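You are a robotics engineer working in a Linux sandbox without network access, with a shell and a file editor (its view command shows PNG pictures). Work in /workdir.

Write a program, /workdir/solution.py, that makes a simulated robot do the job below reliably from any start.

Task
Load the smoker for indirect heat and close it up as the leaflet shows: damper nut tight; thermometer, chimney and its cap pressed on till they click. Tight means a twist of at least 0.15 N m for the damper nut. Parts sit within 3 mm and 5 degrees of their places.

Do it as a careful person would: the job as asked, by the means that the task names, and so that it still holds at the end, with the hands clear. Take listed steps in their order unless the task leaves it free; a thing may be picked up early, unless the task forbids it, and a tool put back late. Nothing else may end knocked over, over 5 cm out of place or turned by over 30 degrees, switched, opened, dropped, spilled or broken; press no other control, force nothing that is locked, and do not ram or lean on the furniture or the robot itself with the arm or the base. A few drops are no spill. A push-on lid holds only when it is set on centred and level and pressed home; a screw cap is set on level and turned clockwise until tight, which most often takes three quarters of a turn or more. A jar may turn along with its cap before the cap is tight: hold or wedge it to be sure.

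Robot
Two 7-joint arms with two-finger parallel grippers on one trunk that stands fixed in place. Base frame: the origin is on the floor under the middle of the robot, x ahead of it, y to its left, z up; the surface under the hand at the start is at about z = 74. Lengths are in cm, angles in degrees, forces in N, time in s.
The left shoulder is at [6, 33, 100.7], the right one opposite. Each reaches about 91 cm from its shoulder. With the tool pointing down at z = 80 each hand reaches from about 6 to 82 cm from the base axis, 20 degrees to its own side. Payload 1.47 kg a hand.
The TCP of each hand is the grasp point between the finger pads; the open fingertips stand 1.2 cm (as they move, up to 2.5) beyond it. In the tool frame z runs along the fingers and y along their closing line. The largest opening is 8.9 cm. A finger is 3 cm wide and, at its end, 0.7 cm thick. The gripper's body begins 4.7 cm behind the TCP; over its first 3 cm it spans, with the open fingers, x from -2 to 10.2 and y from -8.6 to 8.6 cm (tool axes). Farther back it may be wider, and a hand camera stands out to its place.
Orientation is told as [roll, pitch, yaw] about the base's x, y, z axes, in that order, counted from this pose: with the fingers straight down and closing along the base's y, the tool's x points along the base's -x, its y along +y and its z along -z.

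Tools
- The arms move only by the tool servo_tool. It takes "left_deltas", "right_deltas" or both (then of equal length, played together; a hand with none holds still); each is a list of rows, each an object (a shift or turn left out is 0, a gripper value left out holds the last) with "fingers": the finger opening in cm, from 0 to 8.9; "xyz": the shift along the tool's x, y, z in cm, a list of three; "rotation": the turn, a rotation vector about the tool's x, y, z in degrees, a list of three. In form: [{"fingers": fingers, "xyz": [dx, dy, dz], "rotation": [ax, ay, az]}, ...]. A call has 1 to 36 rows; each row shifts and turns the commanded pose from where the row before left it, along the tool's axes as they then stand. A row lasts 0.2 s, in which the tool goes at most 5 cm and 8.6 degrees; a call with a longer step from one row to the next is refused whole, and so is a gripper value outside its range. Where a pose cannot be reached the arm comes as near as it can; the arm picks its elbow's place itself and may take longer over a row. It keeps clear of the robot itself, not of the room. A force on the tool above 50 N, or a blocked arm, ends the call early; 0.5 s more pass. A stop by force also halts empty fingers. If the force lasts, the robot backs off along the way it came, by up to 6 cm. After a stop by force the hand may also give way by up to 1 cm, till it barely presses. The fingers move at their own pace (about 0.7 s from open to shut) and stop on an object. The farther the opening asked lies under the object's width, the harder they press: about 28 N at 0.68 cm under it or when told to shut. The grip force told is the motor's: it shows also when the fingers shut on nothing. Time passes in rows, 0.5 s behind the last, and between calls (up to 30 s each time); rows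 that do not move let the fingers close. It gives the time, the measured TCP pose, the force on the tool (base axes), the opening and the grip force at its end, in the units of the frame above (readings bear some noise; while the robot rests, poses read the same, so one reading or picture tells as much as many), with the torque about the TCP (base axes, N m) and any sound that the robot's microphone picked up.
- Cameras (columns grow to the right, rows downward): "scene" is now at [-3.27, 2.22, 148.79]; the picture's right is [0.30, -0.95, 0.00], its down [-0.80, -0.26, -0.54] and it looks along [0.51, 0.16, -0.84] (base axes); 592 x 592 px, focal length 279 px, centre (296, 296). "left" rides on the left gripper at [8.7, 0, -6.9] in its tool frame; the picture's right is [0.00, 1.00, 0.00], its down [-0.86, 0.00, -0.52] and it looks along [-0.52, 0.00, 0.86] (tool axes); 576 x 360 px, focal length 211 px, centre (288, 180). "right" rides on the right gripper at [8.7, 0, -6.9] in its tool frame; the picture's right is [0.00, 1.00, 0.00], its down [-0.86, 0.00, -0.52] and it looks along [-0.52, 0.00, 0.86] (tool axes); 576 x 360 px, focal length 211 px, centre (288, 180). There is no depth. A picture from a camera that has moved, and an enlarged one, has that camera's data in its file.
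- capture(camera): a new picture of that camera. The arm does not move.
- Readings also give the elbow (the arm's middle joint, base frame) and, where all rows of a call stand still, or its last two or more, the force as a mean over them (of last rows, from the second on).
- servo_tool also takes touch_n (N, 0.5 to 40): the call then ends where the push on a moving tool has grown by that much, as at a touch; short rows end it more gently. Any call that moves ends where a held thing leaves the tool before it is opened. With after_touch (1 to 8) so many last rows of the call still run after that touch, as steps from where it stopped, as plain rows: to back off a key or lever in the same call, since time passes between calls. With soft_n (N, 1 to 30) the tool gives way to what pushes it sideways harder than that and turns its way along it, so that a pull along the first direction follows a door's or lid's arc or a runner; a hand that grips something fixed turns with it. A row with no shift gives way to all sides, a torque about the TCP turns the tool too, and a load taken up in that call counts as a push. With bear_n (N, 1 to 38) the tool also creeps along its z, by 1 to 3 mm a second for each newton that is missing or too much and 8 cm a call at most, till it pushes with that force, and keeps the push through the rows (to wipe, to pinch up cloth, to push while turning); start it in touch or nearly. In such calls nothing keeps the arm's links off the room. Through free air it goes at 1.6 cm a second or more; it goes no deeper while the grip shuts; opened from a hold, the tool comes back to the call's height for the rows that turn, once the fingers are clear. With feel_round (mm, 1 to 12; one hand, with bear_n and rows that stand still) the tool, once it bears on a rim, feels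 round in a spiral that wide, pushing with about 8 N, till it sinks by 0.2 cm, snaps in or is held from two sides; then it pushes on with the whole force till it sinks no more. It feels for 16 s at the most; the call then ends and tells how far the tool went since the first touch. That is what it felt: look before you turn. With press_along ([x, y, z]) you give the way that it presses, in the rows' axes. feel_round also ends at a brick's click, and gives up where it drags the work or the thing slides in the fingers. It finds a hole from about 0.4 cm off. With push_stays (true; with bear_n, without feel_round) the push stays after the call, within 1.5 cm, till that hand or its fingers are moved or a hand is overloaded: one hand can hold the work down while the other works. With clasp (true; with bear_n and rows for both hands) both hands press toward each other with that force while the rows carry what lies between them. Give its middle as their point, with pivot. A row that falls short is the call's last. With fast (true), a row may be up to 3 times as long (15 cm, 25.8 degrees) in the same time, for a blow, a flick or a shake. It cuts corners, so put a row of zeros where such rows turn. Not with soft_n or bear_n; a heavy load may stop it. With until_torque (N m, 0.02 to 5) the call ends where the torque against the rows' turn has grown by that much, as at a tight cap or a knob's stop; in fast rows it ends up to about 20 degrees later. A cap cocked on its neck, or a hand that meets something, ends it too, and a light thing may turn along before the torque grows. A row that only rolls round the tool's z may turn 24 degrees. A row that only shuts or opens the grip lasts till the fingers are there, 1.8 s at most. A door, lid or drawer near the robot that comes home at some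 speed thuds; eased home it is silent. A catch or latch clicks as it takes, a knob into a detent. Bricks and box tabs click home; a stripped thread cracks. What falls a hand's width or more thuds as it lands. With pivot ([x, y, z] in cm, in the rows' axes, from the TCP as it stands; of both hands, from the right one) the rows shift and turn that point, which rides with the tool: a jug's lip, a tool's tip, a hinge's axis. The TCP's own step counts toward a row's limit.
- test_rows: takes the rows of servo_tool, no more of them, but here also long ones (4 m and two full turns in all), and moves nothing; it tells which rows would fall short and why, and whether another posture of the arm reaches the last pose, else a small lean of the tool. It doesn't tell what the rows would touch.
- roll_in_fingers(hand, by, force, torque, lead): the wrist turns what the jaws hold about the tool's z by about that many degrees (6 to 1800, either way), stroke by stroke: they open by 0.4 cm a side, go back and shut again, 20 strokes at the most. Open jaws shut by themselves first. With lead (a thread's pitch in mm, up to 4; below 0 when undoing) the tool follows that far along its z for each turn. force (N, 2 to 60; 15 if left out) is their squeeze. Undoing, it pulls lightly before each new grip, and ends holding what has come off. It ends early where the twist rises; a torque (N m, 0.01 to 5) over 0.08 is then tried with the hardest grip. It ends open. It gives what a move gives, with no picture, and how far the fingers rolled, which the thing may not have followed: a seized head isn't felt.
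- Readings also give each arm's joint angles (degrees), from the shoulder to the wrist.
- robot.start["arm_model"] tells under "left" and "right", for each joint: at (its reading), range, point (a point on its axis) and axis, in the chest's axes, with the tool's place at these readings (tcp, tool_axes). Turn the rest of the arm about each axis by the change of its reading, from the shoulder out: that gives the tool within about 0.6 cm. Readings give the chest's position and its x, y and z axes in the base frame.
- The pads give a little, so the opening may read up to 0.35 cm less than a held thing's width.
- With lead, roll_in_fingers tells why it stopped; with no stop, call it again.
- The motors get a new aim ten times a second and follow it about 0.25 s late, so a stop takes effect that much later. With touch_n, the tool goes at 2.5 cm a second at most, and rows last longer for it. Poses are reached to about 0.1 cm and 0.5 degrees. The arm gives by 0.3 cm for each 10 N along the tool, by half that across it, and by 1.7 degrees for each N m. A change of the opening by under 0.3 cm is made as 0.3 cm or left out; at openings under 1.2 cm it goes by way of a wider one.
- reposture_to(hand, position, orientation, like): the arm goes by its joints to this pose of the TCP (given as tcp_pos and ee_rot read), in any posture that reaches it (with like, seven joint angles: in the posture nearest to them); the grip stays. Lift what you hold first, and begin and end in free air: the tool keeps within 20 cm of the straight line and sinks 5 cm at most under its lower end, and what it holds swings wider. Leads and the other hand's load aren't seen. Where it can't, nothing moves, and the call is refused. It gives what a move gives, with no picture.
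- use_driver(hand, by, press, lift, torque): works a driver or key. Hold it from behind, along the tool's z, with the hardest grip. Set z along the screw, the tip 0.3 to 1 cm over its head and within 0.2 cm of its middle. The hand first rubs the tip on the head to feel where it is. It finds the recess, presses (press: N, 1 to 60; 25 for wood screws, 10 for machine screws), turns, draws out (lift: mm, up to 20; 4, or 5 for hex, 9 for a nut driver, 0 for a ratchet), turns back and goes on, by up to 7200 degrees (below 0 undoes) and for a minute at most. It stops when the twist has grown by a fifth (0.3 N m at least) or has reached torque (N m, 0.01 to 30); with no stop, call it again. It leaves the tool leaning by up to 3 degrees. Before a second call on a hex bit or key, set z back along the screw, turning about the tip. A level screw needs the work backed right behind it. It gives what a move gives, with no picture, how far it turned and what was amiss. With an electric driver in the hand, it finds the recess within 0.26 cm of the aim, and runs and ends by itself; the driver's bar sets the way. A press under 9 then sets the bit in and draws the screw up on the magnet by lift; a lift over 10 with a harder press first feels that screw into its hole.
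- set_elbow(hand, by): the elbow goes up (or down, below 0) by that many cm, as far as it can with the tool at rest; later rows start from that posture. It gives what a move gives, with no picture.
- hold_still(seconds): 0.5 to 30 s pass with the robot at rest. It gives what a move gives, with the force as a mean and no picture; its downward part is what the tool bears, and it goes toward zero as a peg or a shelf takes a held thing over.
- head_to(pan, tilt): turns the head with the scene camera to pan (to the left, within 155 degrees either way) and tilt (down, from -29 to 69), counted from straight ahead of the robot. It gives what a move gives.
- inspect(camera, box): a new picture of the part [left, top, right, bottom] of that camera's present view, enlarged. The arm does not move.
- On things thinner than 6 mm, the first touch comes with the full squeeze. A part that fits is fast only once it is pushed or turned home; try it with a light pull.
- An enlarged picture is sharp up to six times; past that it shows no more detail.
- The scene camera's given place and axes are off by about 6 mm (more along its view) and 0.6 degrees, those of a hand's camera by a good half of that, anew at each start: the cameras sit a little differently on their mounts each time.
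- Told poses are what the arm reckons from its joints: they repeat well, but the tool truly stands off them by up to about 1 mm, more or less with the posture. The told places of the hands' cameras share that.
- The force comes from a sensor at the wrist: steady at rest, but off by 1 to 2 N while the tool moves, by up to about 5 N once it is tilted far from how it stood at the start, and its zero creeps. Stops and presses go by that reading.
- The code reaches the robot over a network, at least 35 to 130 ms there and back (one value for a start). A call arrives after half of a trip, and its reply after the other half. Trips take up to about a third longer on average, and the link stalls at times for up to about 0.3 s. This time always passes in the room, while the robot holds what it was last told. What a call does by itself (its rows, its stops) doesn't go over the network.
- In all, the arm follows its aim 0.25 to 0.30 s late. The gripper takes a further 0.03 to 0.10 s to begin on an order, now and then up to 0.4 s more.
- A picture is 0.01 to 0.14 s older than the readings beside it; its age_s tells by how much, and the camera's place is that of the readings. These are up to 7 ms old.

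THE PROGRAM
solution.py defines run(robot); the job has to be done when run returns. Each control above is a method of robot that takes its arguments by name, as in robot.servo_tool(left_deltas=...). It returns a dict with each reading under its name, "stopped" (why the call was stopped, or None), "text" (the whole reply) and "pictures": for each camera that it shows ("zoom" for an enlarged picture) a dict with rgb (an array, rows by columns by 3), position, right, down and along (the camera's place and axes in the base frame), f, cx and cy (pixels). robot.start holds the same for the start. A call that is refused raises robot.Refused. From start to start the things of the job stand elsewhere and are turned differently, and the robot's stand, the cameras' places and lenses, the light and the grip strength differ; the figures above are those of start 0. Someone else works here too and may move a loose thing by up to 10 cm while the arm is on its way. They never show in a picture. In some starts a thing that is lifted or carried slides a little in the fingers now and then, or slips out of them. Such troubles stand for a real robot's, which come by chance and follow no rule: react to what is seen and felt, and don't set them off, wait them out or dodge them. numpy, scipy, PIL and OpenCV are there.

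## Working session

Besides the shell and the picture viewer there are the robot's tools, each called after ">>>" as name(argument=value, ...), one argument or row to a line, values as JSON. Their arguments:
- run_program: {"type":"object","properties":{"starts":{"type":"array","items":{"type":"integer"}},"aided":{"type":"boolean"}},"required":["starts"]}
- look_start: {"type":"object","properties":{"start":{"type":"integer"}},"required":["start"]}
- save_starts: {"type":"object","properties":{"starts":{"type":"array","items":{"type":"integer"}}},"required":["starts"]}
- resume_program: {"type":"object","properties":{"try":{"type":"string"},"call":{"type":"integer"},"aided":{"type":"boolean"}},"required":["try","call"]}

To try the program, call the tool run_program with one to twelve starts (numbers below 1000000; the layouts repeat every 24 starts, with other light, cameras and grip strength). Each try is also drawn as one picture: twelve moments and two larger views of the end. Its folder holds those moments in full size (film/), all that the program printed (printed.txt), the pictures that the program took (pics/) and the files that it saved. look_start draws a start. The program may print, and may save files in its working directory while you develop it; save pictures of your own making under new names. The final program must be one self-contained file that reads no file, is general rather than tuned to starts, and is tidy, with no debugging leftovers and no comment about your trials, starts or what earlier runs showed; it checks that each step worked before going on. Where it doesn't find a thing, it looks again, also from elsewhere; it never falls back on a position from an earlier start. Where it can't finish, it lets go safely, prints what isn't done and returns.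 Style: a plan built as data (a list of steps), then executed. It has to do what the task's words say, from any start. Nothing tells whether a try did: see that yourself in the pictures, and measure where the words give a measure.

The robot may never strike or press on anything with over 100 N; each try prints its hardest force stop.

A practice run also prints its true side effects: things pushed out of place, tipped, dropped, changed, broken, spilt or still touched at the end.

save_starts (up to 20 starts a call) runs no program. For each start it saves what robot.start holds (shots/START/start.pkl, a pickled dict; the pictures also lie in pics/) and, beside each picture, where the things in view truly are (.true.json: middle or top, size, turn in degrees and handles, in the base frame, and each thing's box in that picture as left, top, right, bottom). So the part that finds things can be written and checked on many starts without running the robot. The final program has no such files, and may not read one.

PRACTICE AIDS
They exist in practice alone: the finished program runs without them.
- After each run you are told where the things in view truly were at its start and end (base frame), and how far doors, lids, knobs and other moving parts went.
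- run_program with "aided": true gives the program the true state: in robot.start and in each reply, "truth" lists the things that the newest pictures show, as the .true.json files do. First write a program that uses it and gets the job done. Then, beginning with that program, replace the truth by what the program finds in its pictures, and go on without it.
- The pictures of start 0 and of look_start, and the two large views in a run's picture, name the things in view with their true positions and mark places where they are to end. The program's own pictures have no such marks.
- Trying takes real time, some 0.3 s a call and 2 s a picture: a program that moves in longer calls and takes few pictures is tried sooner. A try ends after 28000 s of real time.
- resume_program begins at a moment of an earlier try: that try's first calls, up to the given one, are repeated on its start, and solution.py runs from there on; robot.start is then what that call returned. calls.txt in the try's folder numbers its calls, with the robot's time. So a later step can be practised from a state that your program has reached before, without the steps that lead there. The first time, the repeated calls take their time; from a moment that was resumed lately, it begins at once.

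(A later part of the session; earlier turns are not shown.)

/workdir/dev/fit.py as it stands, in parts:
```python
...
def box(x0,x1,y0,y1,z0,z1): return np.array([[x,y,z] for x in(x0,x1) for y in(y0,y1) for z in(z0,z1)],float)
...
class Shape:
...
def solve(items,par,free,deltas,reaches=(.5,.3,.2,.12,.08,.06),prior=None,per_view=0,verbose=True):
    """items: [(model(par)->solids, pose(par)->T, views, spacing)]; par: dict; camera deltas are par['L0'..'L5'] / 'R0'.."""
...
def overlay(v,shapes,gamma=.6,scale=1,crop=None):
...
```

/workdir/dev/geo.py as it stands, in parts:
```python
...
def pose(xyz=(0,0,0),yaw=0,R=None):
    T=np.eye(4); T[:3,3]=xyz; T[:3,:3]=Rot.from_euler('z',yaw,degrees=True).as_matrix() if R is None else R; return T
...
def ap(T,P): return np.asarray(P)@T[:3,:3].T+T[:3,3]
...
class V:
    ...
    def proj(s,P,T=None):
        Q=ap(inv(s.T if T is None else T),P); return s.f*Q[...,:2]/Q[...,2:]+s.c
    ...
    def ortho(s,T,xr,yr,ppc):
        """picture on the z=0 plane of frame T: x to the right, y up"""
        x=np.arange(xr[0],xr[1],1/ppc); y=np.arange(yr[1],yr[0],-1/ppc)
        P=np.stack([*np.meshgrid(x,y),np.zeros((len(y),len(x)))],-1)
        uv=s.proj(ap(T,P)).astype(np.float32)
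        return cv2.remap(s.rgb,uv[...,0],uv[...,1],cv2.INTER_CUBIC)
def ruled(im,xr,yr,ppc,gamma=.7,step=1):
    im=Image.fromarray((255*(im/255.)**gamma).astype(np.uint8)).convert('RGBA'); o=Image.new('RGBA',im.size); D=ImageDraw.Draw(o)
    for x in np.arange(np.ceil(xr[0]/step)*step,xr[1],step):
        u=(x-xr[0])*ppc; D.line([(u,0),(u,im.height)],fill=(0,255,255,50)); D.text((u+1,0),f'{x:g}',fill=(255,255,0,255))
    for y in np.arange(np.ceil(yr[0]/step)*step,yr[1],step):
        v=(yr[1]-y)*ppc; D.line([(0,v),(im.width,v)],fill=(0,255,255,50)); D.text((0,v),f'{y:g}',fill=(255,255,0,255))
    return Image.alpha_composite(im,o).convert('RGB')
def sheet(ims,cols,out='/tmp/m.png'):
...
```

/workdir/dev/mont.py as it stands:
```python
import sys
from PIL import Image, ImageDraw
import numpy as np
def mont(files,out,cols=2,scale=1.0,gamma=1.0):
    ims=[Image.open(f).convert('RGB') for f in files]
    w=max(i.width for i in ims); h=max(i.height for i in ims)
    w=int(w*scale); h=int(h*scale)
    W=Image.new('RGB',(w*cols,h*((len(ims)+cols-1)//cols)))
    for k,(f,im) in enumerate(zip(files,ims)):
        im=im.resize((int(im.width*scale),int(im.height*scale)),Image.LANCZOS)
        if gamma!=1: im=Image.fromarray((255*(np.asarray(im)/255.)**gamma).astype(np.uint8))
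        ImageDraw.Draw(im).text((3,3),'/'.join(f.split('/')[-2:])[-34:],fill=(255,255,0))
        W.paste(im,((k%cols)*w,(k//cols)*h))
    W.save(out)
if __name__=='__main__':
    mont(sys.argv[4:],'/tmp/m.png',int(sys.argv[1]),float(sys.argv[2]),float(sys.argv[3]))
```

>>> run_program(
  starts=[0,1,2,3,4,5,6,7,8,9,10,11],
)

```text
start 0: the program ran to its end; ended at 46 s after 41 calls; force stops 0; side effects: none; picture: runs/015_start0/film.png
truly, at the start (base frame, cm): smoker firebox middle [50.5, 10.6, 80.1], turned -90.0 degrees; charcoal basket middle [30.1, 60.4, 77.0], turned -84.0 degrees; charcoal briquette middle [36.4, 35.7, 75.4], turned -76.0 degrees; charcoal briquette middle [29.2, 33.8, 75.4], turned 15.0 degrees; charcoal briquette middle [26.5, 27.4, 75.4], turned 84.0 degrees; charcoal briquette middle [68.2, 41.5, 75.4], turned -95.0 degrees; charcoal briquette middle [36.8, 28.1, 75.4], turned -90.0 degrees; charcoal briquette middle [36.6, 18.4, 75.4], turned -114.0 degrees; hickory stick middle [29.8, 8.1, 75.2], turned 1.0 degrees; hickory stick middle [36.8, 8.7, 75.2], turned 4.0 degrees; heat baffle middle [36.2, -7.3, 77.2], turned 4.0 degrees; drip pan middle [32.9, -25.1, 76.1], turned -1.0 degrees; cooking grate middle [49.3, -21.7, 75.9], turned -89.0 degrees; peppered brisket piece middle [29.0, -7.7, 76.0], turned 11.0 degrees; smoker lid middle [52.2, 44.9, 79.2], turned -93.0 degrees; vent damper middle [75.8, -7.5, 74.4], turned -65.0 degrees
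truly, at the end (base frame, cm): smoker firebox middle [50.5, 10.6, 80.1], turned -90.0 degrees; charcoal briquette middle [68.2, 41.5, 75.4], turned -95.0 degrees; charcoal briquette middle [36.6, 18.4, 75.4], turned -114.0 degrees; hickory stick middle [29.8, 8.1, 75.2], turned 1.0 degrees; hickory stick middle [36.8, 8.7, 75.2], turned 4.0 degrees; heat baffle middle [36.2, -7.3, 77.2], turned 4.0 degrees; drip pan middle [32.9, -25.1, 76.1], turned -1.0 degrees; cooking grate middle [49.3, -21.7, 75.9], turned -89.0 degrees; peppered brisket piece middle [29.0, -7.7, 76.0], turned 11.0 degrees; smoker lid middle [52.2, 44.9, 79.2], turned -93.0 degrees; vent damper middle [75.8, -7.5, 74.4], turned -65.0 degrees; grease cup middle [64.7, 14.3, 76.2], turned 72.0 degrees; damper nut middle [75.8, 8.6, 74.8], turned -53.0 degrees; lid thermometer middle [67.3, -22.8, 75.5], turned -116.0 degrees; chimney pipe middle [75.7, 44.2, 75.9], turned 53.0 degrees; chimney cap middle [65.3, -10.8, 76.6], turned 73.0 degrees

start 1: the program ran to its end; ended at 42 s after 41 calls; force stops 0; side effects: none; picture: runs/015_start1/film.png
truly, at the start (base frame, cm): smoker firebox middle [55.7, 14.7, 80.1], turned -91.0 degrees; charcoal basket middle [36.4, 57.9, 77.0], turned 17.0 degrees; charcoal briquette middle [37.3, 41.4, 75.4], turned -106.0 degrees; charcoal briquette middle [61.6, 43.0, 75.4], turned 35.0 degrees; charcoal briquette middle [33.4, 26.3, 75.4], turned 100.0 degrees; charcoal briquette middle [53.0, 43.9, 75.4], turned 36.0 degrees; charcoal briquette middle [33.2, 33.5, 75.4], turned -176.0 degrees; charcoal briquette middle [40.5, 25.8, 75.4], turned -82.0 degrees; hickory stick middle [34.8, 14.4, 75.2], turned -16.0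 degrees; hickory stick middle [41.4, 16.3, 75.2], turned 7.0 degrees; heat baffle middle [42.3, 0.2, 77.2], turned 0.0 degrees; drip pan middle [36.5, -21.4, 76.1], turned 3.0 degrees; cooking grate middle [55.7, -16.6, 75.9], turned -90.0 degrees; peppered brisket piece middle [35.1, -1.0, 76.0], turned 1.0 degrees; smoker lid middle [60.1, 62.1, 79.2], turned -3.0 degrees; vent damper middle [70.9, 2.9, 74.4], turned -75.0 degrees
truly, at the end (base frame, cm): smoker firebox middle [55.7, 14.7, 80.1], turned -91.0 degrees; charcoal basket middle [36.4, 57.9, 77.0], turned 17.0 degrees; charcoal briquette middle [37.3, 41.4, 75.4], turned -106.0 degrees; charcoal briquette middle [61.6, 43.0, 75.4], turned 35.0 degrees; charcoal briquette middle [33.4, 26.3, 75.4], turned 100.0 degrees; charcoal briquette middle [53.0, 43.9, 75.4], turned 36.0 degrees; charcoal briquette middle [33.2, 33.5, 75.4], turned -176.0 degrees; charcoal briquette middle [40.5, 25.8, 75.4], turned -82.0 degrees; hickory stick middle [34.8, 14.4, 75.2], turned -16.0 degrees; hickory stick middle [41.4, 16.3, 75.2], turned 7.0 degrees; heat baffle middle [42.3, 0.2, 77.2], turned 0.0 degrees; drip pan middle [36.5, -21.4, 76.1], turned 3.0 degrees; cooking grate middle [55.7, -16.6, 75.9], turned -90.0 degrees; peppered brisket piece middle [35.1, -1.0, 76.0], turned 1.0 degrees; smoker lid middle [60.1, 62.1, 79.2], turned -3.0 degrees; vent damper middle [70.9, 2.9, 74.4], turned -75.0 degrees

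start 2: the program ran to its end; ended at 48 s after 41 calls; force stops 0; side effects: none; picture: runs/015_start2/film.png
truly, at the start (base frame, cm): smoker firebox middle [57.1, 16.5, 80.1], turned -93.0 degrees; charcoal basket middle [33.5, 60.9, 77.0], turned 6.0 degrees; charcoal briquette middle [34.2, 41.5, 75.4], turned -85.0 degrees; charcoal briquette middle [41.3, 33.2, 75.4], turned -97.0 degrees; charcoal briquette middle [35.0, 25.0, 75.4], turned -12.0 degrees; charcoal briquette middle [41.6, 47.7, 75.4], turned -95.0 degrees; charcoal briquette middle [41.3, 40.7, 75.4], turned -136.0 degrees; charcoal briquette middle [41.4, 19.6, 75.4], turned -93.0 degrees; hickory stick middle [32.5, 16.3, 75.2], turned -9.0 degrees; hickory stick middle [43.5, 8.8, 75.2], turned 6.0 degrees; heat baffle middle [37.7, -7.2, 77.2], turned 83.0 degrees; drip pan middle [37.4, -20.0, 76.1], turned 1.0 degrees; cooking grate middle [56.1, -15.9, 75.9], turned -91.0 degrees; peppered brisket piece middle [36.1, 3.7, 76.0], turned -8.0 degrees; smoker lid middle [57.9, 49.8, 79.2], turned -91.0 degrees; vent damper middle [76.3, 7.7, 74.4], turned -162.0 degrees
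truly, at the end (base frame, cm): smoker firebox middle [57.1, 16.5, 80.1], turned -93.0 degrees; charcoal basket middle [33.5, 60.9, 77.0], turned 6.0 degrees; charcoal briquette middle [34.2, 41.5, 75.4], turned -85.0 degrees; charcoal briquette middle [41.3, 33.2, 75.4], turned -97.0 degrees; charcoal briquette middle [35.0, 25.0, 75.4], turned -12.0 degrees; charcoal briquette middle [41.6, 47.7, 75.4], turned -95.0 degrees; charcoal briquette middle [41.3, 40.7, 75.4], turned -136.0 degrees; charcoal briquette middle [41.4, 19.6, 75.4], turned -93.0 degrees; hickory stick middle [32.5, 16.3, 75.2], turned -9.0 degrees; hickory stick middle [43.5, 8.8, 75.2], turned 6.0 degrees; heat baffle middle [37.7, -7.2, 77.2], turned 83.0 degrees; drip pan middle [37.4, -20.0, 76.1], turned 1.0 degrees; cooking grate middle [56.1, -15.9, 75.9], turned -91.0 degrees; peppered brisket piece middle [36.1, 3.7, 76.0], turned -8.0 degrees; smoker lid middle [57.9, 49.8, 79.2], turned -91.0 degrees; vent damper middle [76.3, 7.7, 74.4], turned -162.0 degrees

start 3: the program ran to its end; ended at 45 s after 41 calls; force stops 0; side effects: none; picture: runs/015_start3/film.png
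truly, at the start (base frame, cm): smoker firebox middle [50.5, 0.6, 80.1], turned -90.0 degrees; charcoal basket middle [31.8, 40.7, 77.0], turned -8.0 degrees; charcoal briquette middle [27.2, 25.4, 75.4], turned 6.0 degrees; charcoal briquette middle [36.0, 10.3, 75.4], turned -92.0 degrees; charcoal briquette middle [29.6, 8.9, 75.4], turned -93.0 degrees; charcoal briquette middle [30.2, 17.6, 75.4], turned 67.0 degrees; charcoal briquette middle [36.7, 17.6, 75.4], turned -89.0 degrees; charcoal briquette middle [71.1, 9.8, 75.4], turned 146.0 degrees; hickory stick middle [28.6, 0.2, 75.2], turned -170.0 degrees; hickory stick middle [35.6, 1.5, 75.2], turned -172.0 degrees; heat baffle middle [36.6, -15.5, 77.2], turned 0.0 degrees; drip pan middle [31.8, -34.2, 76.1], turned 6.0 degrees; cooking grate middle [50.3, -31.8, 75.9], turned -90.0 degrees; peppered brisket piece middle [29.6, -17.9, 76.0], turned -11.0 degrees; smoker lid middle [50.7, 33.6, 79.2], turned -89.0 degrees; vent damper middle [64.7, -22.3, 75.2], turned -90.0 degrees
truly, at the end (base frame, cm): smoker firebox middle [50.5, 0.6, 80.1], turned -90.0 degrees; charcoal basket middle [31.8, 40.7, 77.0], turned -8.0 degrees; charcoal briquette middle [27.2, 25.4, 75.4], turned 6.0 degrees; charcoal briquette middle [36.0, 10.3, 75.4], turned -92.0 degrees; charcoal briquette middle [29.6, 8.9, 75.4], turned -93.0 degrees; charcoal briquette middle [30.2, 17.6, 75.4], turned 67.0 degrees; charcoal briquette middle [36.7, 17.6, 75.4], turned -89.0 degrees; charcoal briquette middle [71.1, 9.8, 75.4], turned 146.0 degrees; hickory stick middle [28.6, 0.2, 75.2], turned -170.0 degrees; hickory stick middle [35.6, 1.5, 75.2], turned -172.0 degrees; heat baffle middle [36.6, -15.5, 77.2],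 turned 0.0 degrees; drip pan middle [31.8, -34.2, 76.1], turned 6.0 degrees; cooking grate middle [50.3, -31.8, 75.9], turned -90.0 degrees; peppered brisket piece middle [29.6, -17.9, 76.0], turned -11.0 degrees; smoker lid middle [50.7, 33.6, 79.2], turned -89.0 degrees; vent damper middle [64.7, -22.3, 75.2], turned -90.0 degrees

start 4: the program ran to its end; ended at 42 s after 41 calls; force stops 0; side effects: none; picture: runs/015_start4/film.png
truly, at the start (base frame, cm): smoker firebox middle [58.3, 12.3, 80.1], turned -1.0 degrees; charcoal basket middle [28.1, 45.2, 77.0], turned 14.0 degrees; charcoal briquette middle [24.3, 31.9, 75.4], turned -74.0 degrees; charcoal briquette middle [25.2, 22.7, 75.4], turned -107.0 degrees; charcoal briquette middle [41.2, -8.9, 75.4], turned 94.0 degrees; charcoal briquette middle [32.9, 31.6, 75.4], turned -99.0 degrees; charcoal briquette middle [26.0, 13.0, 75.4], turned -63.0 degrees; charcoal briquette middle [59.6, 28.1, 75.4], turned -3.0 degrees; hickory stick middle [24.8, 3.1, 75.2], turned -9.0 degrees; hickory stick middle [37.1, 9.3, 75.2], turned -19.0 degrees; heat baffle middle [31.8, -10.7, 77.2], turned 0.0 degrees; drip pan middle [28.1, -32.3, 76.1], turned 0.0 degrees; cooking grate middle [45.3, -26.8, 75.9], turned -90.0 degrees; peppered brisket piece middle [24.9, -14.1, 76.0], turned 11.0 degrees; smoker lid middle [46.0, 38.8, 79.2], turned -90.0 degrees; vent damper middle [51.4, -7.3, 74.4], turned 130.0 degrees
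truly, at the end (base frame, cm): smoker firebox middle [58.3, 12.3, 80.1], turned -1.0 degrees; charcoal basket middle [28.1, 45.2, 77.0], turned 14.0 degrees; charcoal briquette middle [24.3, 31.9, 75.4], turned -74.0 degrees; charcoal briquette middle [25.2, 22.7, 75.4], turned -107.0 degrees; charcoal briquette middle [41.2, -8.9, 75.4], turned 94.0 degrees; charcoal briquette middle [32.9, 31.6, 75.4], turned -99.0 degrees; charcoal briquette middle [26.0, 13.0, 75.4], turned -63.0 degrees; charcoal briquette middle [59.6, 28.1, 75.4], turned -3.0 degrees; hickory stick middle [24.8, 3.1, 75.2], turned -9.0 degrees; hickory stick middle [37.1, 9.3, 75.2], turned -19.0 degrees; heat baffle middle [31.8, -10.7, 77.2], turned 0.0 degrees; drip pan middle [28.1, -32.3, 76.1], turned 0.0 degrees; cooking grate middle [45.3, -26.8, 75.9], turned -90.0 degrees; peppered brisket piece middle [24.9, -14.1, 76.0], turned 11.0 degrees; smoker lid middle [46.0, 38.8, 79.2], turned -90.0 degrees; vent damper middle [51.4, -7.3, 74.4], turned 130.0 degrees

start 5: the program ran to its end; ended at 46 s after 41 calls; force stops 0; side effects: none; picture: runs/015_start5/film.png
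truly, at the start (base frame, cm): smoker firebox middle [50.5, 10.6, 80.1], turned -90.0 degrees; charcoal basket middle [30.8, 50.4, 77.0], turned 2.0 degrees; charcoal briquette middle [28.0, 36.3, 75.4], turned -81.0 degrees; charcoal briquette middle [29.8, 28.8, 75.4], turned 138.0 degrees; charcoal briquette middle [29.6, 19.4, 75.4], turned -98.0 degrees; charcoal briquette middle [34.7, 36.0, 75.4], turned -169.0 degrees; charcoal briquette middle [37.2, 29.3, 75.4], turned -90.0 degrees; charcoal briquette middle [65.5, 2.8, 75.4], turned 13.0 degrees; hickory stick middle [29.5, 10.7, 75.2], turned 14.0 degrees; hickory stick middle [35.5, 17.5, 75.2], turned -10.0 degrees; heat baffle middle [37.4, -4.9, 77.2], turned 1.0 degrees; drip pan middle [31.7, -25.7, 76.1], turned 1.0 degrees; cooking grate middle [49.5, -22.0, 75.9], turned -92.0 degrees; peppered brisket piece middle [29.5, -8.6, 76.0], turned 13.0 degrees; smoker lid middle [51.6, 45.9, 79.2], turned -91.0 degrees; vent damper middle [73.4, 15.6, 74.4], turned 111.0 degrees
truly, at the end (base frame, cm): smoker firebox middle [50.5, 10.6, 80.1], turned -90.0 degrees; charcoal basket middle [30.8, 50.4, 77.0], turned 2.0 degrees; charcoal briquette middle [28.0, 36.3, 75.4], turned -81.0 degrees; charcoal briquette middle [29.8, 28.8, 75.4], turned 138.0 degrees; charcoal briquette middle [29.6, 19.4, 75.4], turned -98.0 degrees; charcoal briquette middle [34.7, 36.0, 75.4], turned -169.0 degrees; charcoal briquette middle [37.2, 29.3, 75.4], turned -90.0 degrees; charcoal briquette middle [65.5, 2.8, 75.4], turned 13.0 degrees; hickory stick middle [29.5, 10.7, 75.2], turned 14.0 degrees; hickory stick middle [35.5, 17.5, 75.2], turned -10.0 degrees; heat baffle middle [37.4, -4.9, 77.2],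 turned 1.0 degrees; drip pan middle [31.7, -25.7, 76.1], turned 1.0 degrees; cooking grate middle [49.5, -22.0, 75.9], turned -92.0 degrees; peppered brisket piece middle [29.5, -8.6, 76.0], turned 13.0 degrees; smoker lid middle [51.6, 45.9, 79.2], turned -91.0 degrees; vent damper middle [73.4, 15.6, 74.4], turned 111.0 degrees

start 6: the program ran to its end; ended at 39 s after 41 calls; force stops 0; side effects: none; picture: runs/015_start6/film.png
truly, at the start (base frame, cm): smoker firebox middle [45.2, 15.8, 80.1], turned -89.0 degrees; charcoal briquette middle [21.9, 43.2, 75.4], turned -126.0 degrees; charcoal briquette middle [30.7, 34.9, 75.4], turned 100.0 degrees; charcoal briquette middle [22.9, 27.4, 75.4], turned -95.0 degrees; charcoal briquette middle [23.0, 34.4, 75.4], turned -78.0 degrees; charcoal briquette middle [59.7, 18.7, 75.4], turned 153.0 degrees; charcoal briquette middle [70.0, 40.8, 75.4], turned 49.0 degrees; hickory stick middle [23.3, 17.8, 75.2], turned -5.0 degrees; hickory stick middle [32.1, 24.8, 75.2], turned -176.0 degrees; heat baffle middle [32.3, 0.2, 77.2], turned 0.0 degrees; drip pan middle [27.3, -21.6, 76.1], turned 0.0 degrees; cooking grate middle [45.3, -16.8, 75.9], turned -90.0 degrees; peppered brisket piece middle [24.3, -1.1, 76.0], turned -2.0 degrees; smoker lid middle [46.1, 50.3, 79.2], turned -95.0 degrees; vent damper middle [68.4, 12.7, 74.4], turned 101.0 degrees; grease cup middle [62.5, 28.7, 76.2], turned 149.0 degrees
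truly, at the end (base frame, cm): smoker firebox middle [45.2, 15.8, 80.1], turned -89.0 degrees; charcoal basket middle [27.7, 55.9, 77.0], turned 4.0 degrees; charcoal briquette middle [21.9, 43.2, 75.4], turned -126.0 degrees; charcoal briquette middle [30.7, 34.9, 75.4], turned 100.0 degrees; charcoal briquette middle [22.9, 27.4, 75.4], turned -95.0 degrees; charcoal briquette middle [23.0, 34.4, 75.4], turned -78.0 degrees; charcoal briquette middle [59.7, 18.7, 75.4], turned 153.0 degrees; charcoal briquette middle [70.0, 40.8, 75.4], turned 49.0 degrees; hickory stick middle [23.3, 17.8, 75.2], turned -5.0 degrees; hickory stick middle [32.1, 24.8, 75.2], turned -176.0 degrees; heat baffle middle [32.3, 0.2, 77.2], turned 0.0 degrees; drip pan middle [27.3, -21.6, 76.1], turned 0.0 degrees; cooking grate middle [45.3, -16.8, 75.9], turned -90.0 degrees; peppered brisket piece middle [24.3, -1.1, 76.0], turned -2.0 degrees; smoker lid middle [46.1, 50.3, 79.2], turned -95.0 degrees; vent damper middle [68.4, 12.7, 74.4], turned 101.0 degrees

start 7: the program ran to its end; ended at 40 s after 41 calls; force stops 0; side effects: none; picture: runs/015_start7/film.png
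truly, at the start (base frame, cm): smoker firebox middle [63.3, 11.8, 80.1], turned 15.0 degrees; charcoal basket middle [33.1, 48.6, 77.0], turned -8.0 degrees; charcoal briquette middle [29.8, 36.3, 75.4], turned -87.0 degrees; charcoal briquette middle [28.5, 29.9, 75.4], turned 175.0 degrees; charcoal briquette middle [28.2, 20.6, 75.4], turned -79.0 degrees; charcoal briquette middle [38.2, 35.1, 75.4], turned -85.0 degrees; charcoal briquette middle [36.5, 29.0, 75.4], turned -89.0 degrees; charcoal briquette middle [36.6, 22.1, 75.4], turned 107.0 degrees; hickory stick middle [30.0, 11.9, 75.2], turned -17.0 degrees; hickory stick middle [40.3, 12.2, 75.2], turned -172.0 degrees; heat baffle middle [35.9, -5.8, 77.2], turned 3.0 degrees; drip pan middle [31.7, -24.2, 76.1], turned -3.0 degrees; cooking grate middle [50.3, -21.8, 75.9], turned -90.0 degrees; peppered brisket piece middle [28.8, -6.3, 76.0], turned 4.0 degrees; smoker lid middle [52.2, 42.8, 79.2], turned -90.0 degrees; vent damper middle [83.3, -17.4, 74.4], turned -77.0 degrees
truly, at the end (base frame, cm): smoker firebox middle [63.3, 11.8, 80.1], turned 15.0 degrees; charcoal basket middle [33.1, 48.6, 77.0], turned -8.0 degrees; charcoal briquette middle [29.8, 36.3, 75.4], turned -87.0 degrees; charcoal briquette middle [28.5, 29.9, 75.4], turned 175.0 degrees; charcoal briquette middle [28.2, 20.6, 75.4], turned -79.0 degrees; charcoal briquette middle [38.2, 35.1, 75.4], turned -85.0 degrees; charcoal briquette middle [36.5, 29.0, 75.4], turned -89.0 degrees; charcoal briquette middle [36.6, 22.1, 75.4], turned 107.0 degrees; hickory stick middle [30.0, 11.9, 75.2], turned -17.0 degrees; hickory stick middle [40.3, 12.2, 75.2], turned -172.0 degrees; heat baffle middle [35.9, -5.8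, 77.2], turned 3.0 degrees; drip pan middle [31.7, -24.2, 76.1], turned -3.0 degrees; cooking grate middle [50.3, -21.8, 75.9], turned -90.0 degrees; peppered brisket piece middle [28.8, -6.3, 76.0], turned 4.0 degrees; smoker lid middle [52.2, 42.8, 79.2], turned -90.0 degrees; vent damper middle [83.3, -17.4, 74.4], turned -77.0 degrees

start 8: the program ran to its end; ended at 45 s after 41 calls; force stops 0; side effects: none; picture: runs/015_start8/film.png
truly, at the start (base frame, cm): smoker firebox middle [50.5, 15.6, 80.1], turned -90.0 degrees; charcoal basket middle [30.9, 55.9, 77.0], turned 1.0 degrees; charcoal briquette middle [28.5, 41.5, 75.4], turned 177.0 degrees; charcoal briquette middle [36.1, 34.4, 75.4], turned 21.0 degrees; charcoal briquette middle [28.2, 32.5, 75.4], turned -99.0 degrees; charcoal briquette middle [34.8, 41.8, 75.4], turned -97.0 degrees; charcoal briquette middle [35.3, 27.3, 75.4], turned -97.0 degrees; hickory stick middle [27.8, 13.0, 75.2], turned 5.0 degrees; hickory stick middle [34.5, 18.1, 75.2], turned -12.0 degrees; heat baffle middle [36.5, 0.9, 77.2], turned -4.0 degrees; drip pan middle [32.6, -21.4, 76.1], turned -11.0 degrees; cooking grate middle [51.1, -16.6, 75.9], turned -89.0 degrees; peppered brisket piece middle [29.7, -2.0, 76.0], turned 3.0 degrees; smoker lid middle [51.0, 48.8, 79.2], turned -90.0 degrees; vent damper middle [74.6, 11.0, 74.4], turned 166.0 degrees; grease cup middle [66.6, 39.1, 76.2], turned 157.0 degrees
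truly, at the end (base frame, cm): smoker firebox middle [50.5, 15.6, 80.1], turned -90.0 degrees; charcoal basket middle [30.9, 55.9, 77.0], turned 1.0 degrees; charcoal briquette middle [28.5, 41.5, 75.4], turned 177.0 degrees; charcoal briquette middle [36.1, 34.4, 75.4], turned 21.0 degrees; charcoal briquette middle [28.2, 32.5, 75.4], turned -99.0 degrees; charcoal briquette middle [34.8, 41.8, 75.4], turned -97.0 degrees; charcoal briquette middle [64.1, 25.0, 75.4], turned 176.0 degrees; charcoal briquette middle [35.3, 27.3, 75.4], turned -97.0 degrees; hickory stick middle [27.8, 13.0, 75.2], turned 5.0 degrees; hickory stick middle [34.5, 18.1, 75.2], turned -12.0 degrees; heat baffle middle [36.5, 0.9, 77.2], turned -4.0 degrees; drip pan middle [32.6, -21.4, 76.1], turned -11.0 degrees; cooking grate middle [51.1, -16.6, 75.9], turned -89.0 degrees; peppered brisket piece middle [29.7, -2.0, 76.0], turned 3.0 degrees; smoker lid middle [51.0, 48.8, 79.2], turned -90.0 degrees; vent damper middle [74.6, 11.0, 74.4], turned 166.0 degrees

start 9: the program ran to its end; ended at 45 s after 41 calls; force stops 0; side effects: none; picture: runs/015_start9/film.png
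truly, at the start (base frame, cm): smoker firebox middle [55.5, 10.6, 80.1], turned -90.0 degrees; charcoal basket middle [36.8, 45.8, 77.0], turned -94.0 degrees; charcoal briquette middle [35.8, 35.7, 75.4], turned -87.0 degrees; charcoal briquette middle [35.4, 29.1, 75.4], turned -94.0 degrees; charcoal briquette middle [35.2, 22.0, 75.4], turned -65.0 degrees; charcoal briquette middle [42.1, 35.6, 75.4], turned -92.0 degrees; charcoal briquette middle [42.0, 29.0, 75.4], turned 175.0 degrees; charcoal briquette middle [41.9, 20.0, 75.4], turned -93.0 degrees; hickory stick middle [35.3, 11.5, 75.2], turned -8.0 degrees; hickory stick middle [41.6, 11.6, 75.2], turned -2.0 degrees; heat baffle middle [39.0, -3.1, 77.2], turned 7.0 degrees; drip pan middle [37.5, -27.0, 76.1], turned 6.0 degrees; cooking grate middle [55.1, -21.3, 75.9], turned -85.0 degrees; peppered brisket piece middle [30.5, -4.5, 76.0], turned -162.0 degrees; smoker lid middle [56.8, 44.2, 79.2], turned -95.0 degrees; vent damper middle [79.6, -4.9, 74.4], turned -112.0 degrees
truly, at the end (base frame, cm): smoker firebox middle [55.5, 10.6, 80.1], turned -90.0 degrees; charcoal basket middle [36.8, 45.8, 77.0], turned -94.0 degrees; charcoal briquette middle [35.8, 35.7, 75.4], turned -87.0 degrees; charcoal briquette middle [35.4, 29.1, 75.4], turned -94.0 degrees; charcoal briquette middle [35.2, 22.0, 75.4], turned -65.0 degrees; charcoal briquette middle [42.1, 35.6, 75.4], turned -92.0 degrees; charcoal briquette middle [42.0, 29.0, 75.4], turned 175.0 degrees; charcoal briquette middle [41.9, 20.0, 75.4], turned -93.0 degrees; hickory stick middle [35.3, 11.5, 75.2], turned -8.0 degrees; hickory stick middle [41.6, 11.6, 75.2], turned -2.0 degrees; heat baffle middle [39.0, -3.1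, 77.2], turned 7.0 degrees; drip pan middle [37.5, -27.0, 76.1], turned 6.0 degrees; cooking grate middle [55.1, -21.3, 75.9], turned -85.0 degrees; peppered brisket piece middle [30.5, -4.5, 76.0], turned -162.0 degrees; smoker lid middle [56.8, 44.2, 79.2], turned -95.0 degrees; vent damper middle [79.6, -4.9, 74.4], turned -112.0 degrees

start 10: the program ran to its end; ended at 46 s after 41 calls; force stops 0; side effects: none; picture: runs/015_start10/film.png
truly, at the start (base frame, cm): smoker firebox middle [50.5, 10.6, 80.1], turned -90.0 degrees; charcoal basket middle [34.7, 49.9, 77.0], turned 164.0 degrees; charcoal briquette middle [27.5, 36.9, 75.4], turned 91.0 degrees; charcoal briquette middle [29.0, 28.0, 75.4], turned -155.0 degrees; charcoal briquette middle [29.0, 20.0, 75.4], turned -117.0 degrees; charcoal briquette middle [35.8, 35.6, 75.4], turned -95.0 degrees; charcoal briquette middle [36.7, 28.8, 75.4], turned -85.0 degrees; charcoal briquette middle [36.5, 21.0, 75.4], turned -105.0 degrees; hickory stick middle [28.5, 10.4, 75.2], turned 9.0 degrees; hickory stick middle [34.1, 10.9, 75.2], turned 4.0 degrees; heat baffle middle [37.3, -4.8, 77.2], turned 0.0 degrees; drip pan middle [32.0, -26.8, 76.1], turned 8.0 degrees; cooking grate middle [50.3, -21.8, 75.9], turned -90.0 degrees; peppered brisket piece middle [29.5, -7.2, 76.0], turned 155.0 degrees; smoker lid middle [54.1, 43.4, 79.2], turned -84.0 degrees; grease cup middle [79.0, 37.8, 76.2], turned 18.0 degrees
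truly, at the end (base frame, cm): smoker firebox middle [50.5, 10.6, 80.1], turned -90.0 degrees; charcoal basket middle [34.7, 49.9, 77.0], turned 164.0 degrees; charcoal briquette middle [27.5, 36.9, 75.4], turned 91.0 degrees; charcoal briquette middle [29.0, 28.0, 75.4], turned -155.0 degrees; charcoal briquette middle [29.0, 20.0, 75.4], turned -117.0 degrees; charcoal briquette middle [35.8, 35.6, 75.4], turned -95.0 degrees; charcoal briquette middle [36.7, 28.8, 75.4], turned -85.0 degrees; charcoal briquette middle [36.5, 21.0, 75.4], turned -105.0 degrees; hickory stick middle [28.5, 10.4, 75.2], turned 9.0 degrees; hickory stick middle [34.1, 10.9, 75.2], turned 4.0 degrees; heat baffle middle [37.3, -4.8, 77.2], turned 0.0 degrees; drip pan middle [32.0, -26.8, 76.1], turned 8.0 degrees; cooking grate middle [50.3, -21.8, 75.9], turned -90.0 degrees; peppered brisket piece middle [29.5, -7.2, 76.0], turned 155.0 degrees; smoker lid middle [54.1, 43.4, 79.2], turned -84.0 degrees; vent damper middle [68.6, 7.1, 74.4], turned 131.0 degrees

start 11: the program ran to its end; ended at 44 s after 41 calls; force stops 0; side effects: none; picture: runs/015_start11/film.png
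truly, at the start (base frame, cm): smoker firebox middle [50.5, 0.6, 80.1], turned -90.0 degrees; charcoal basket middle [33.7, 41.0, 77.0], turned 173.0 degrees; charcoal briquette middle [31.8, 27.5, 75.4], turned -86.0 degrees; charcoal briquette middle [28.7, 21.0, 75.4], turned -93.0 degrees; charcoal briquette middle [30.3, 10.1, 75.4], turned -72.0 degrees; charcoal briquette middle [67.2, 29.2, 75.4], turned -1.0 degrees; charcoal briquette middle [36.2, 17.9, 75.4], turned -111.0 degrees; charcoal briquette middle [37.1, 11.5, 75.4], turned -90.0 degrees; hickory stick middle [33.1, 0.2, 75.2], turned -21.0 degrees; heat baffle middle [36.9, -14.1, 77.2], turned 0.0 degrees; drip pan middle [32.5, -35.0, 76.1], turned 1.0 degrees; cooking grate middle [50.7, -32.0, 75.9], turned -89.0 degrees; peppered brisket piece middle [29.6, -18.0, 76.0], turned 165.0 degrees; smoker lid middle [52.0, 35.1, 79.2], turned -89.0 degrees; vent damper middle [67.9, -6.4, 74.4], turned -115.0 degrees; grease cup middle [74.3, 16.6, 76.2], turned 75.0 degrees
truly, at the end (base frame, cm): smoker firebox middle [50.5, 0.6, 80.1], turned -90.0 degrees; charcoal basket middle [33.7, 41.0, 77.0], turned 173.0 degrees; charcoal briquette middle [31.8, 27.5, 75.4], turned -86.0 degrees; charcoal briquette middle [28.7, 21.0, 75.4], turned -93.0 degrees; charcoal briquette middle [30.3, 10.1, 75.4], turned -72.0 degrees; charcoal briquette middle [67.2, 29.2, 75.4], turned -1.0 degrees; charcoal briquette middle [36.2, 17.9, 75.4], turned -111.0 degrees; charcoal briquette middle [37.1, 11.5, 75.4], turned -90.0 degrees; hickory stick middle [33.1, 0.2, 75.2], turned -21.0 degrees; hickory stick middle [66.0, 6.4, 75.2], turned -151.0 degrees; heat baffle middle [36.9, -14.1, 77.2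], turned 0.0 degrees; drip pan middle [32.5, -35.0, 76.1], turned 1.0 degrees; cooking grate middle [50.7, -32.0, 75.9], turned -89.0 degrees; peppered brisket piece middle [29.6, -18.0, 76.0], turned 165.0 degrees; smoker lid middle [52.0, 35.1, 79.2], turned -89.0 degrees; vent damper middle [67.9, -6.4, 74.4], turned -115.0 degrees
```

```bash
cd /workdir; cat runs/015_start0/log.txt; cd runs/015_start4; python ../../dev/mont.py 3 .9 1 l0.png l1.png l2.png l3.png r0.png r1.png r2.png r3z.png l3z.png
```

```text
left 0 [-0.02 -0.    0.02] [90.2, -28.2, -109.9, 89.6, -12.2, 108.9, -151.4] None
left 1 [ 0.02  0.   -0.04] [99.1, 47.7, -126.0, 128.5, 60.4, 105.8, -129.1] None
left 2 [-0.03  0.02 -0.03] [81.7, 74.9, -108.0, 104.2, 84.9, 75.0, -27.4] None
left 3 [-0.03 -0.01  0.04] [50.7, 62.3, -102.5, 103.8, 86.6, 77.6, -59.1] None
left [74.0, 48.7, -147.6, 121.8, 24.0, 101.4, -168.4] [14.0, 15.4, 123.38]
right 0 [-0.   -0.09 -0.08] [78.4, -33.4, -73.7, 113.6, -6.4, 95.3, -121.6] None
right 1 [ 0.11 -0.05  0.14] [76.0, -20.4, -43.2, 130.3, 16.5, 48.3, -66.7] None
right 2 [-0.04 -0.01  0.03] [64.4, 25.0, -40.5, 92.1, 1.0, 40.7, 29.8] None
right 3 [-0.13  0.05  0.02] [49.3, 5.4, -44.9, 115.1, 1.5, 29.9, 4.7] None
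right [37.8, -63.3, -37.8, 118.7, -36.5, 114.2, -88.3] [-11.29, -50.4, 117.59]
```

View /tmp/m.png

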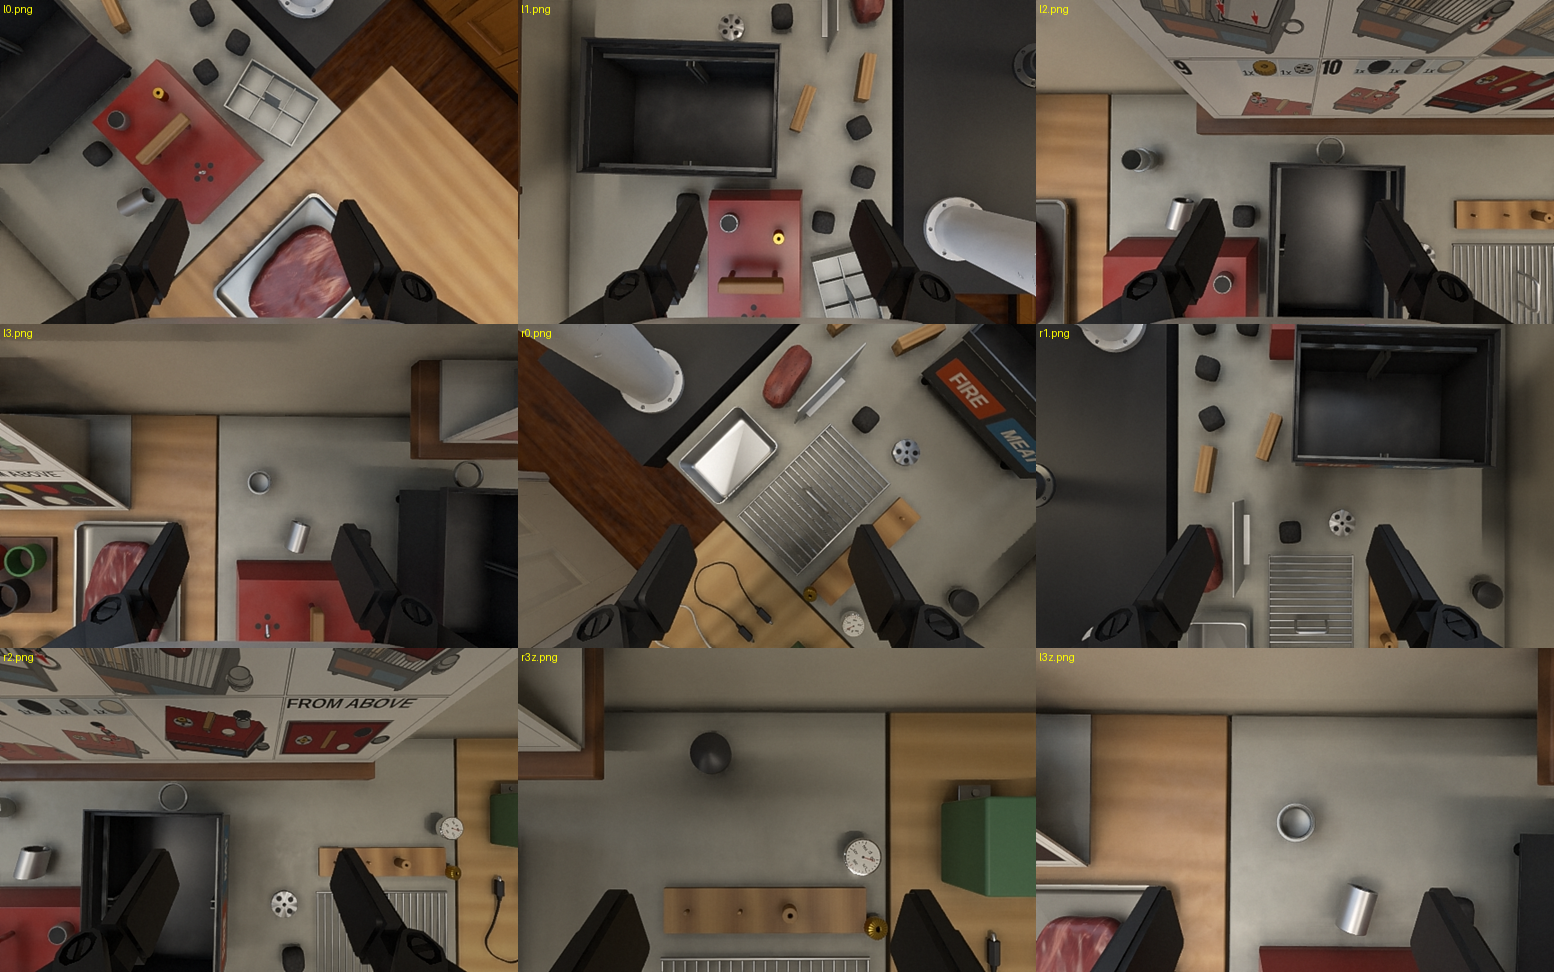

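```bash
cd /workdir; cat > /tmp/a.py <<'E'
import sys; sys.path.insert(0,'dev')
from geo import *
def mosaic(s,z,xr,yr,ppc):
    T=pose([0,0,z],-90)  # picture: right = -y, up = +x
    acc=None; best=None
    x=np.arange(xr[0],xr[1],1/ppc); y=np.arange(yr[1],yr[0],-1/ppc)
    P=ap(T,np.stack([*np.meshgrid(x,y),np.zeros((len(y),len(x)))],-1))
    for n in 'l0 l1 l2 l3 r0 r1 r2 r3'.split():
        v=V(f'runs/015_start{s}/{n}.pkl'); uv=v.proj(P); im=v.ortho(T,xr,yr,ppc)
        ok=(uv[...,0]>0)&(uv[...,0]<575)&(uv[...,1]>0)&(uv[...,1]<345)&~((uv[...,1]>215)&(abs(uv[...,0]-288)>60))
        sc=np.where(ok,-np.linalg.norm(P[...,:2]-v.T[:2,3],axis=-1),-999)
        if acc is None: acc=im*0; best=sc*0-998
        k=sc>best; acc[k]=im[k]; best[k]=sc[k]
    return ruled(acc,xr,yr,ppc,.8,10)
sheet([mosaic(s,74,(-85,60),(10,105),5.2) for s in(0,1,2,3,4,6)],2)
E
python /tmp/a.py
```

```text
(no output)
```

View /tmp/m.png

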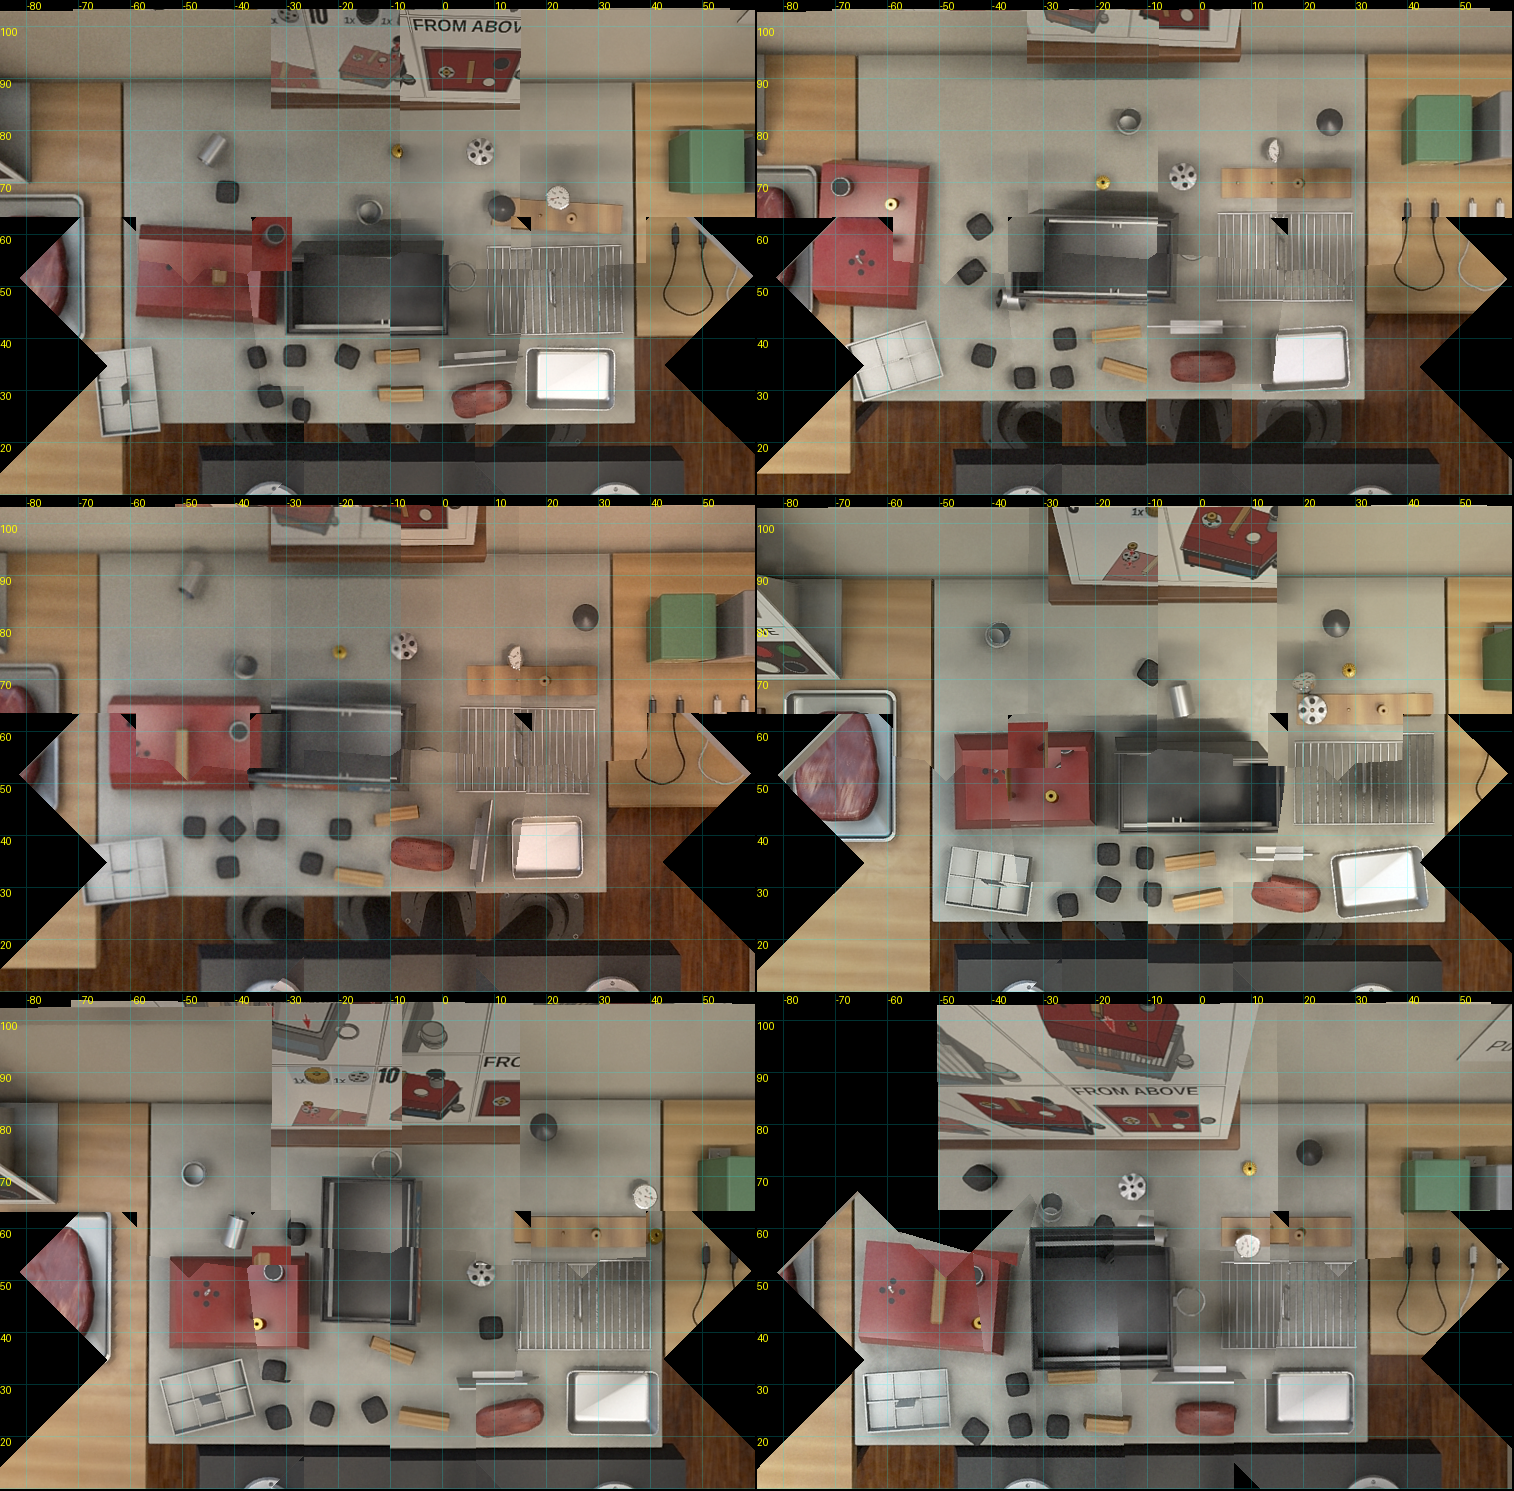

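```bash
cd /workdir; cat > /tmp/a.py <<'E'
import sys; sys.path.insert(0,'dev')
from fit import *
import glob
D={'L':[.13,.02,-.04,.02,-.12,.43],'R':[.14,.08,-.11,.07,-.13,.62]}
vs=[V(f) for f in sorted(glob.glob('runs/015_start0/[lr]?.pkl'))]+[V('runs/009_start0/l.pkl'),V('runs/009_start0/r.pkl')]
def bench(p):
    return [box(-p['a'],p['a'],-p['b'],p['b'],-3,0),box(p['sx'],p['a'],p['s0'],p['s1'],p['z0'],p['z1']),
     np.array([[x,y,z] for y in(p['l0'],p['l1']) for x,z in((p['lx'],p['z1']),(p['a'],p['z1']),(p['a']-.3,47))])]
po=lambda p:pose([p['x'],p['y'],74],p['yaw'])
par=dict(x=56.5,y=12.5,yaw=0,a=32.8,b=48.8,sx=21.6,s0=-22,s1=23,z0=15.2,z1=17,l0=-20.5,l1=21.5,lx=22.7)
par=solve([(bench,po,vs,1.)],par,list(par),D,(1.2,1,.7,.5,.3,.2))
S=Shape(bench(par),.7)
ex=Shape([box(-18,12,55.5,75,0,6.5),box(13,33,66,100,0,32),box(10,24,-110,-55,0,13)],1)
sc=V('runs/015_start0/sc.pkl')
sheet([overlay(v,[(S,po(par)),(ex,po(par))],.8) for v in (vs[2],vs[3],vs[6],vs[7],sc)],3)
E
python /tmp/a.py
```

```text
n 1558 med 0.0575 x=56.40 y=12.14 yaw=-0.07 a=32.78 b=49.04 sx=21.92 s0=-21.70 s1=22.40 z0=15.79 z1=16.87 l0=-20.13 l1=22.43 lx=23.14
```

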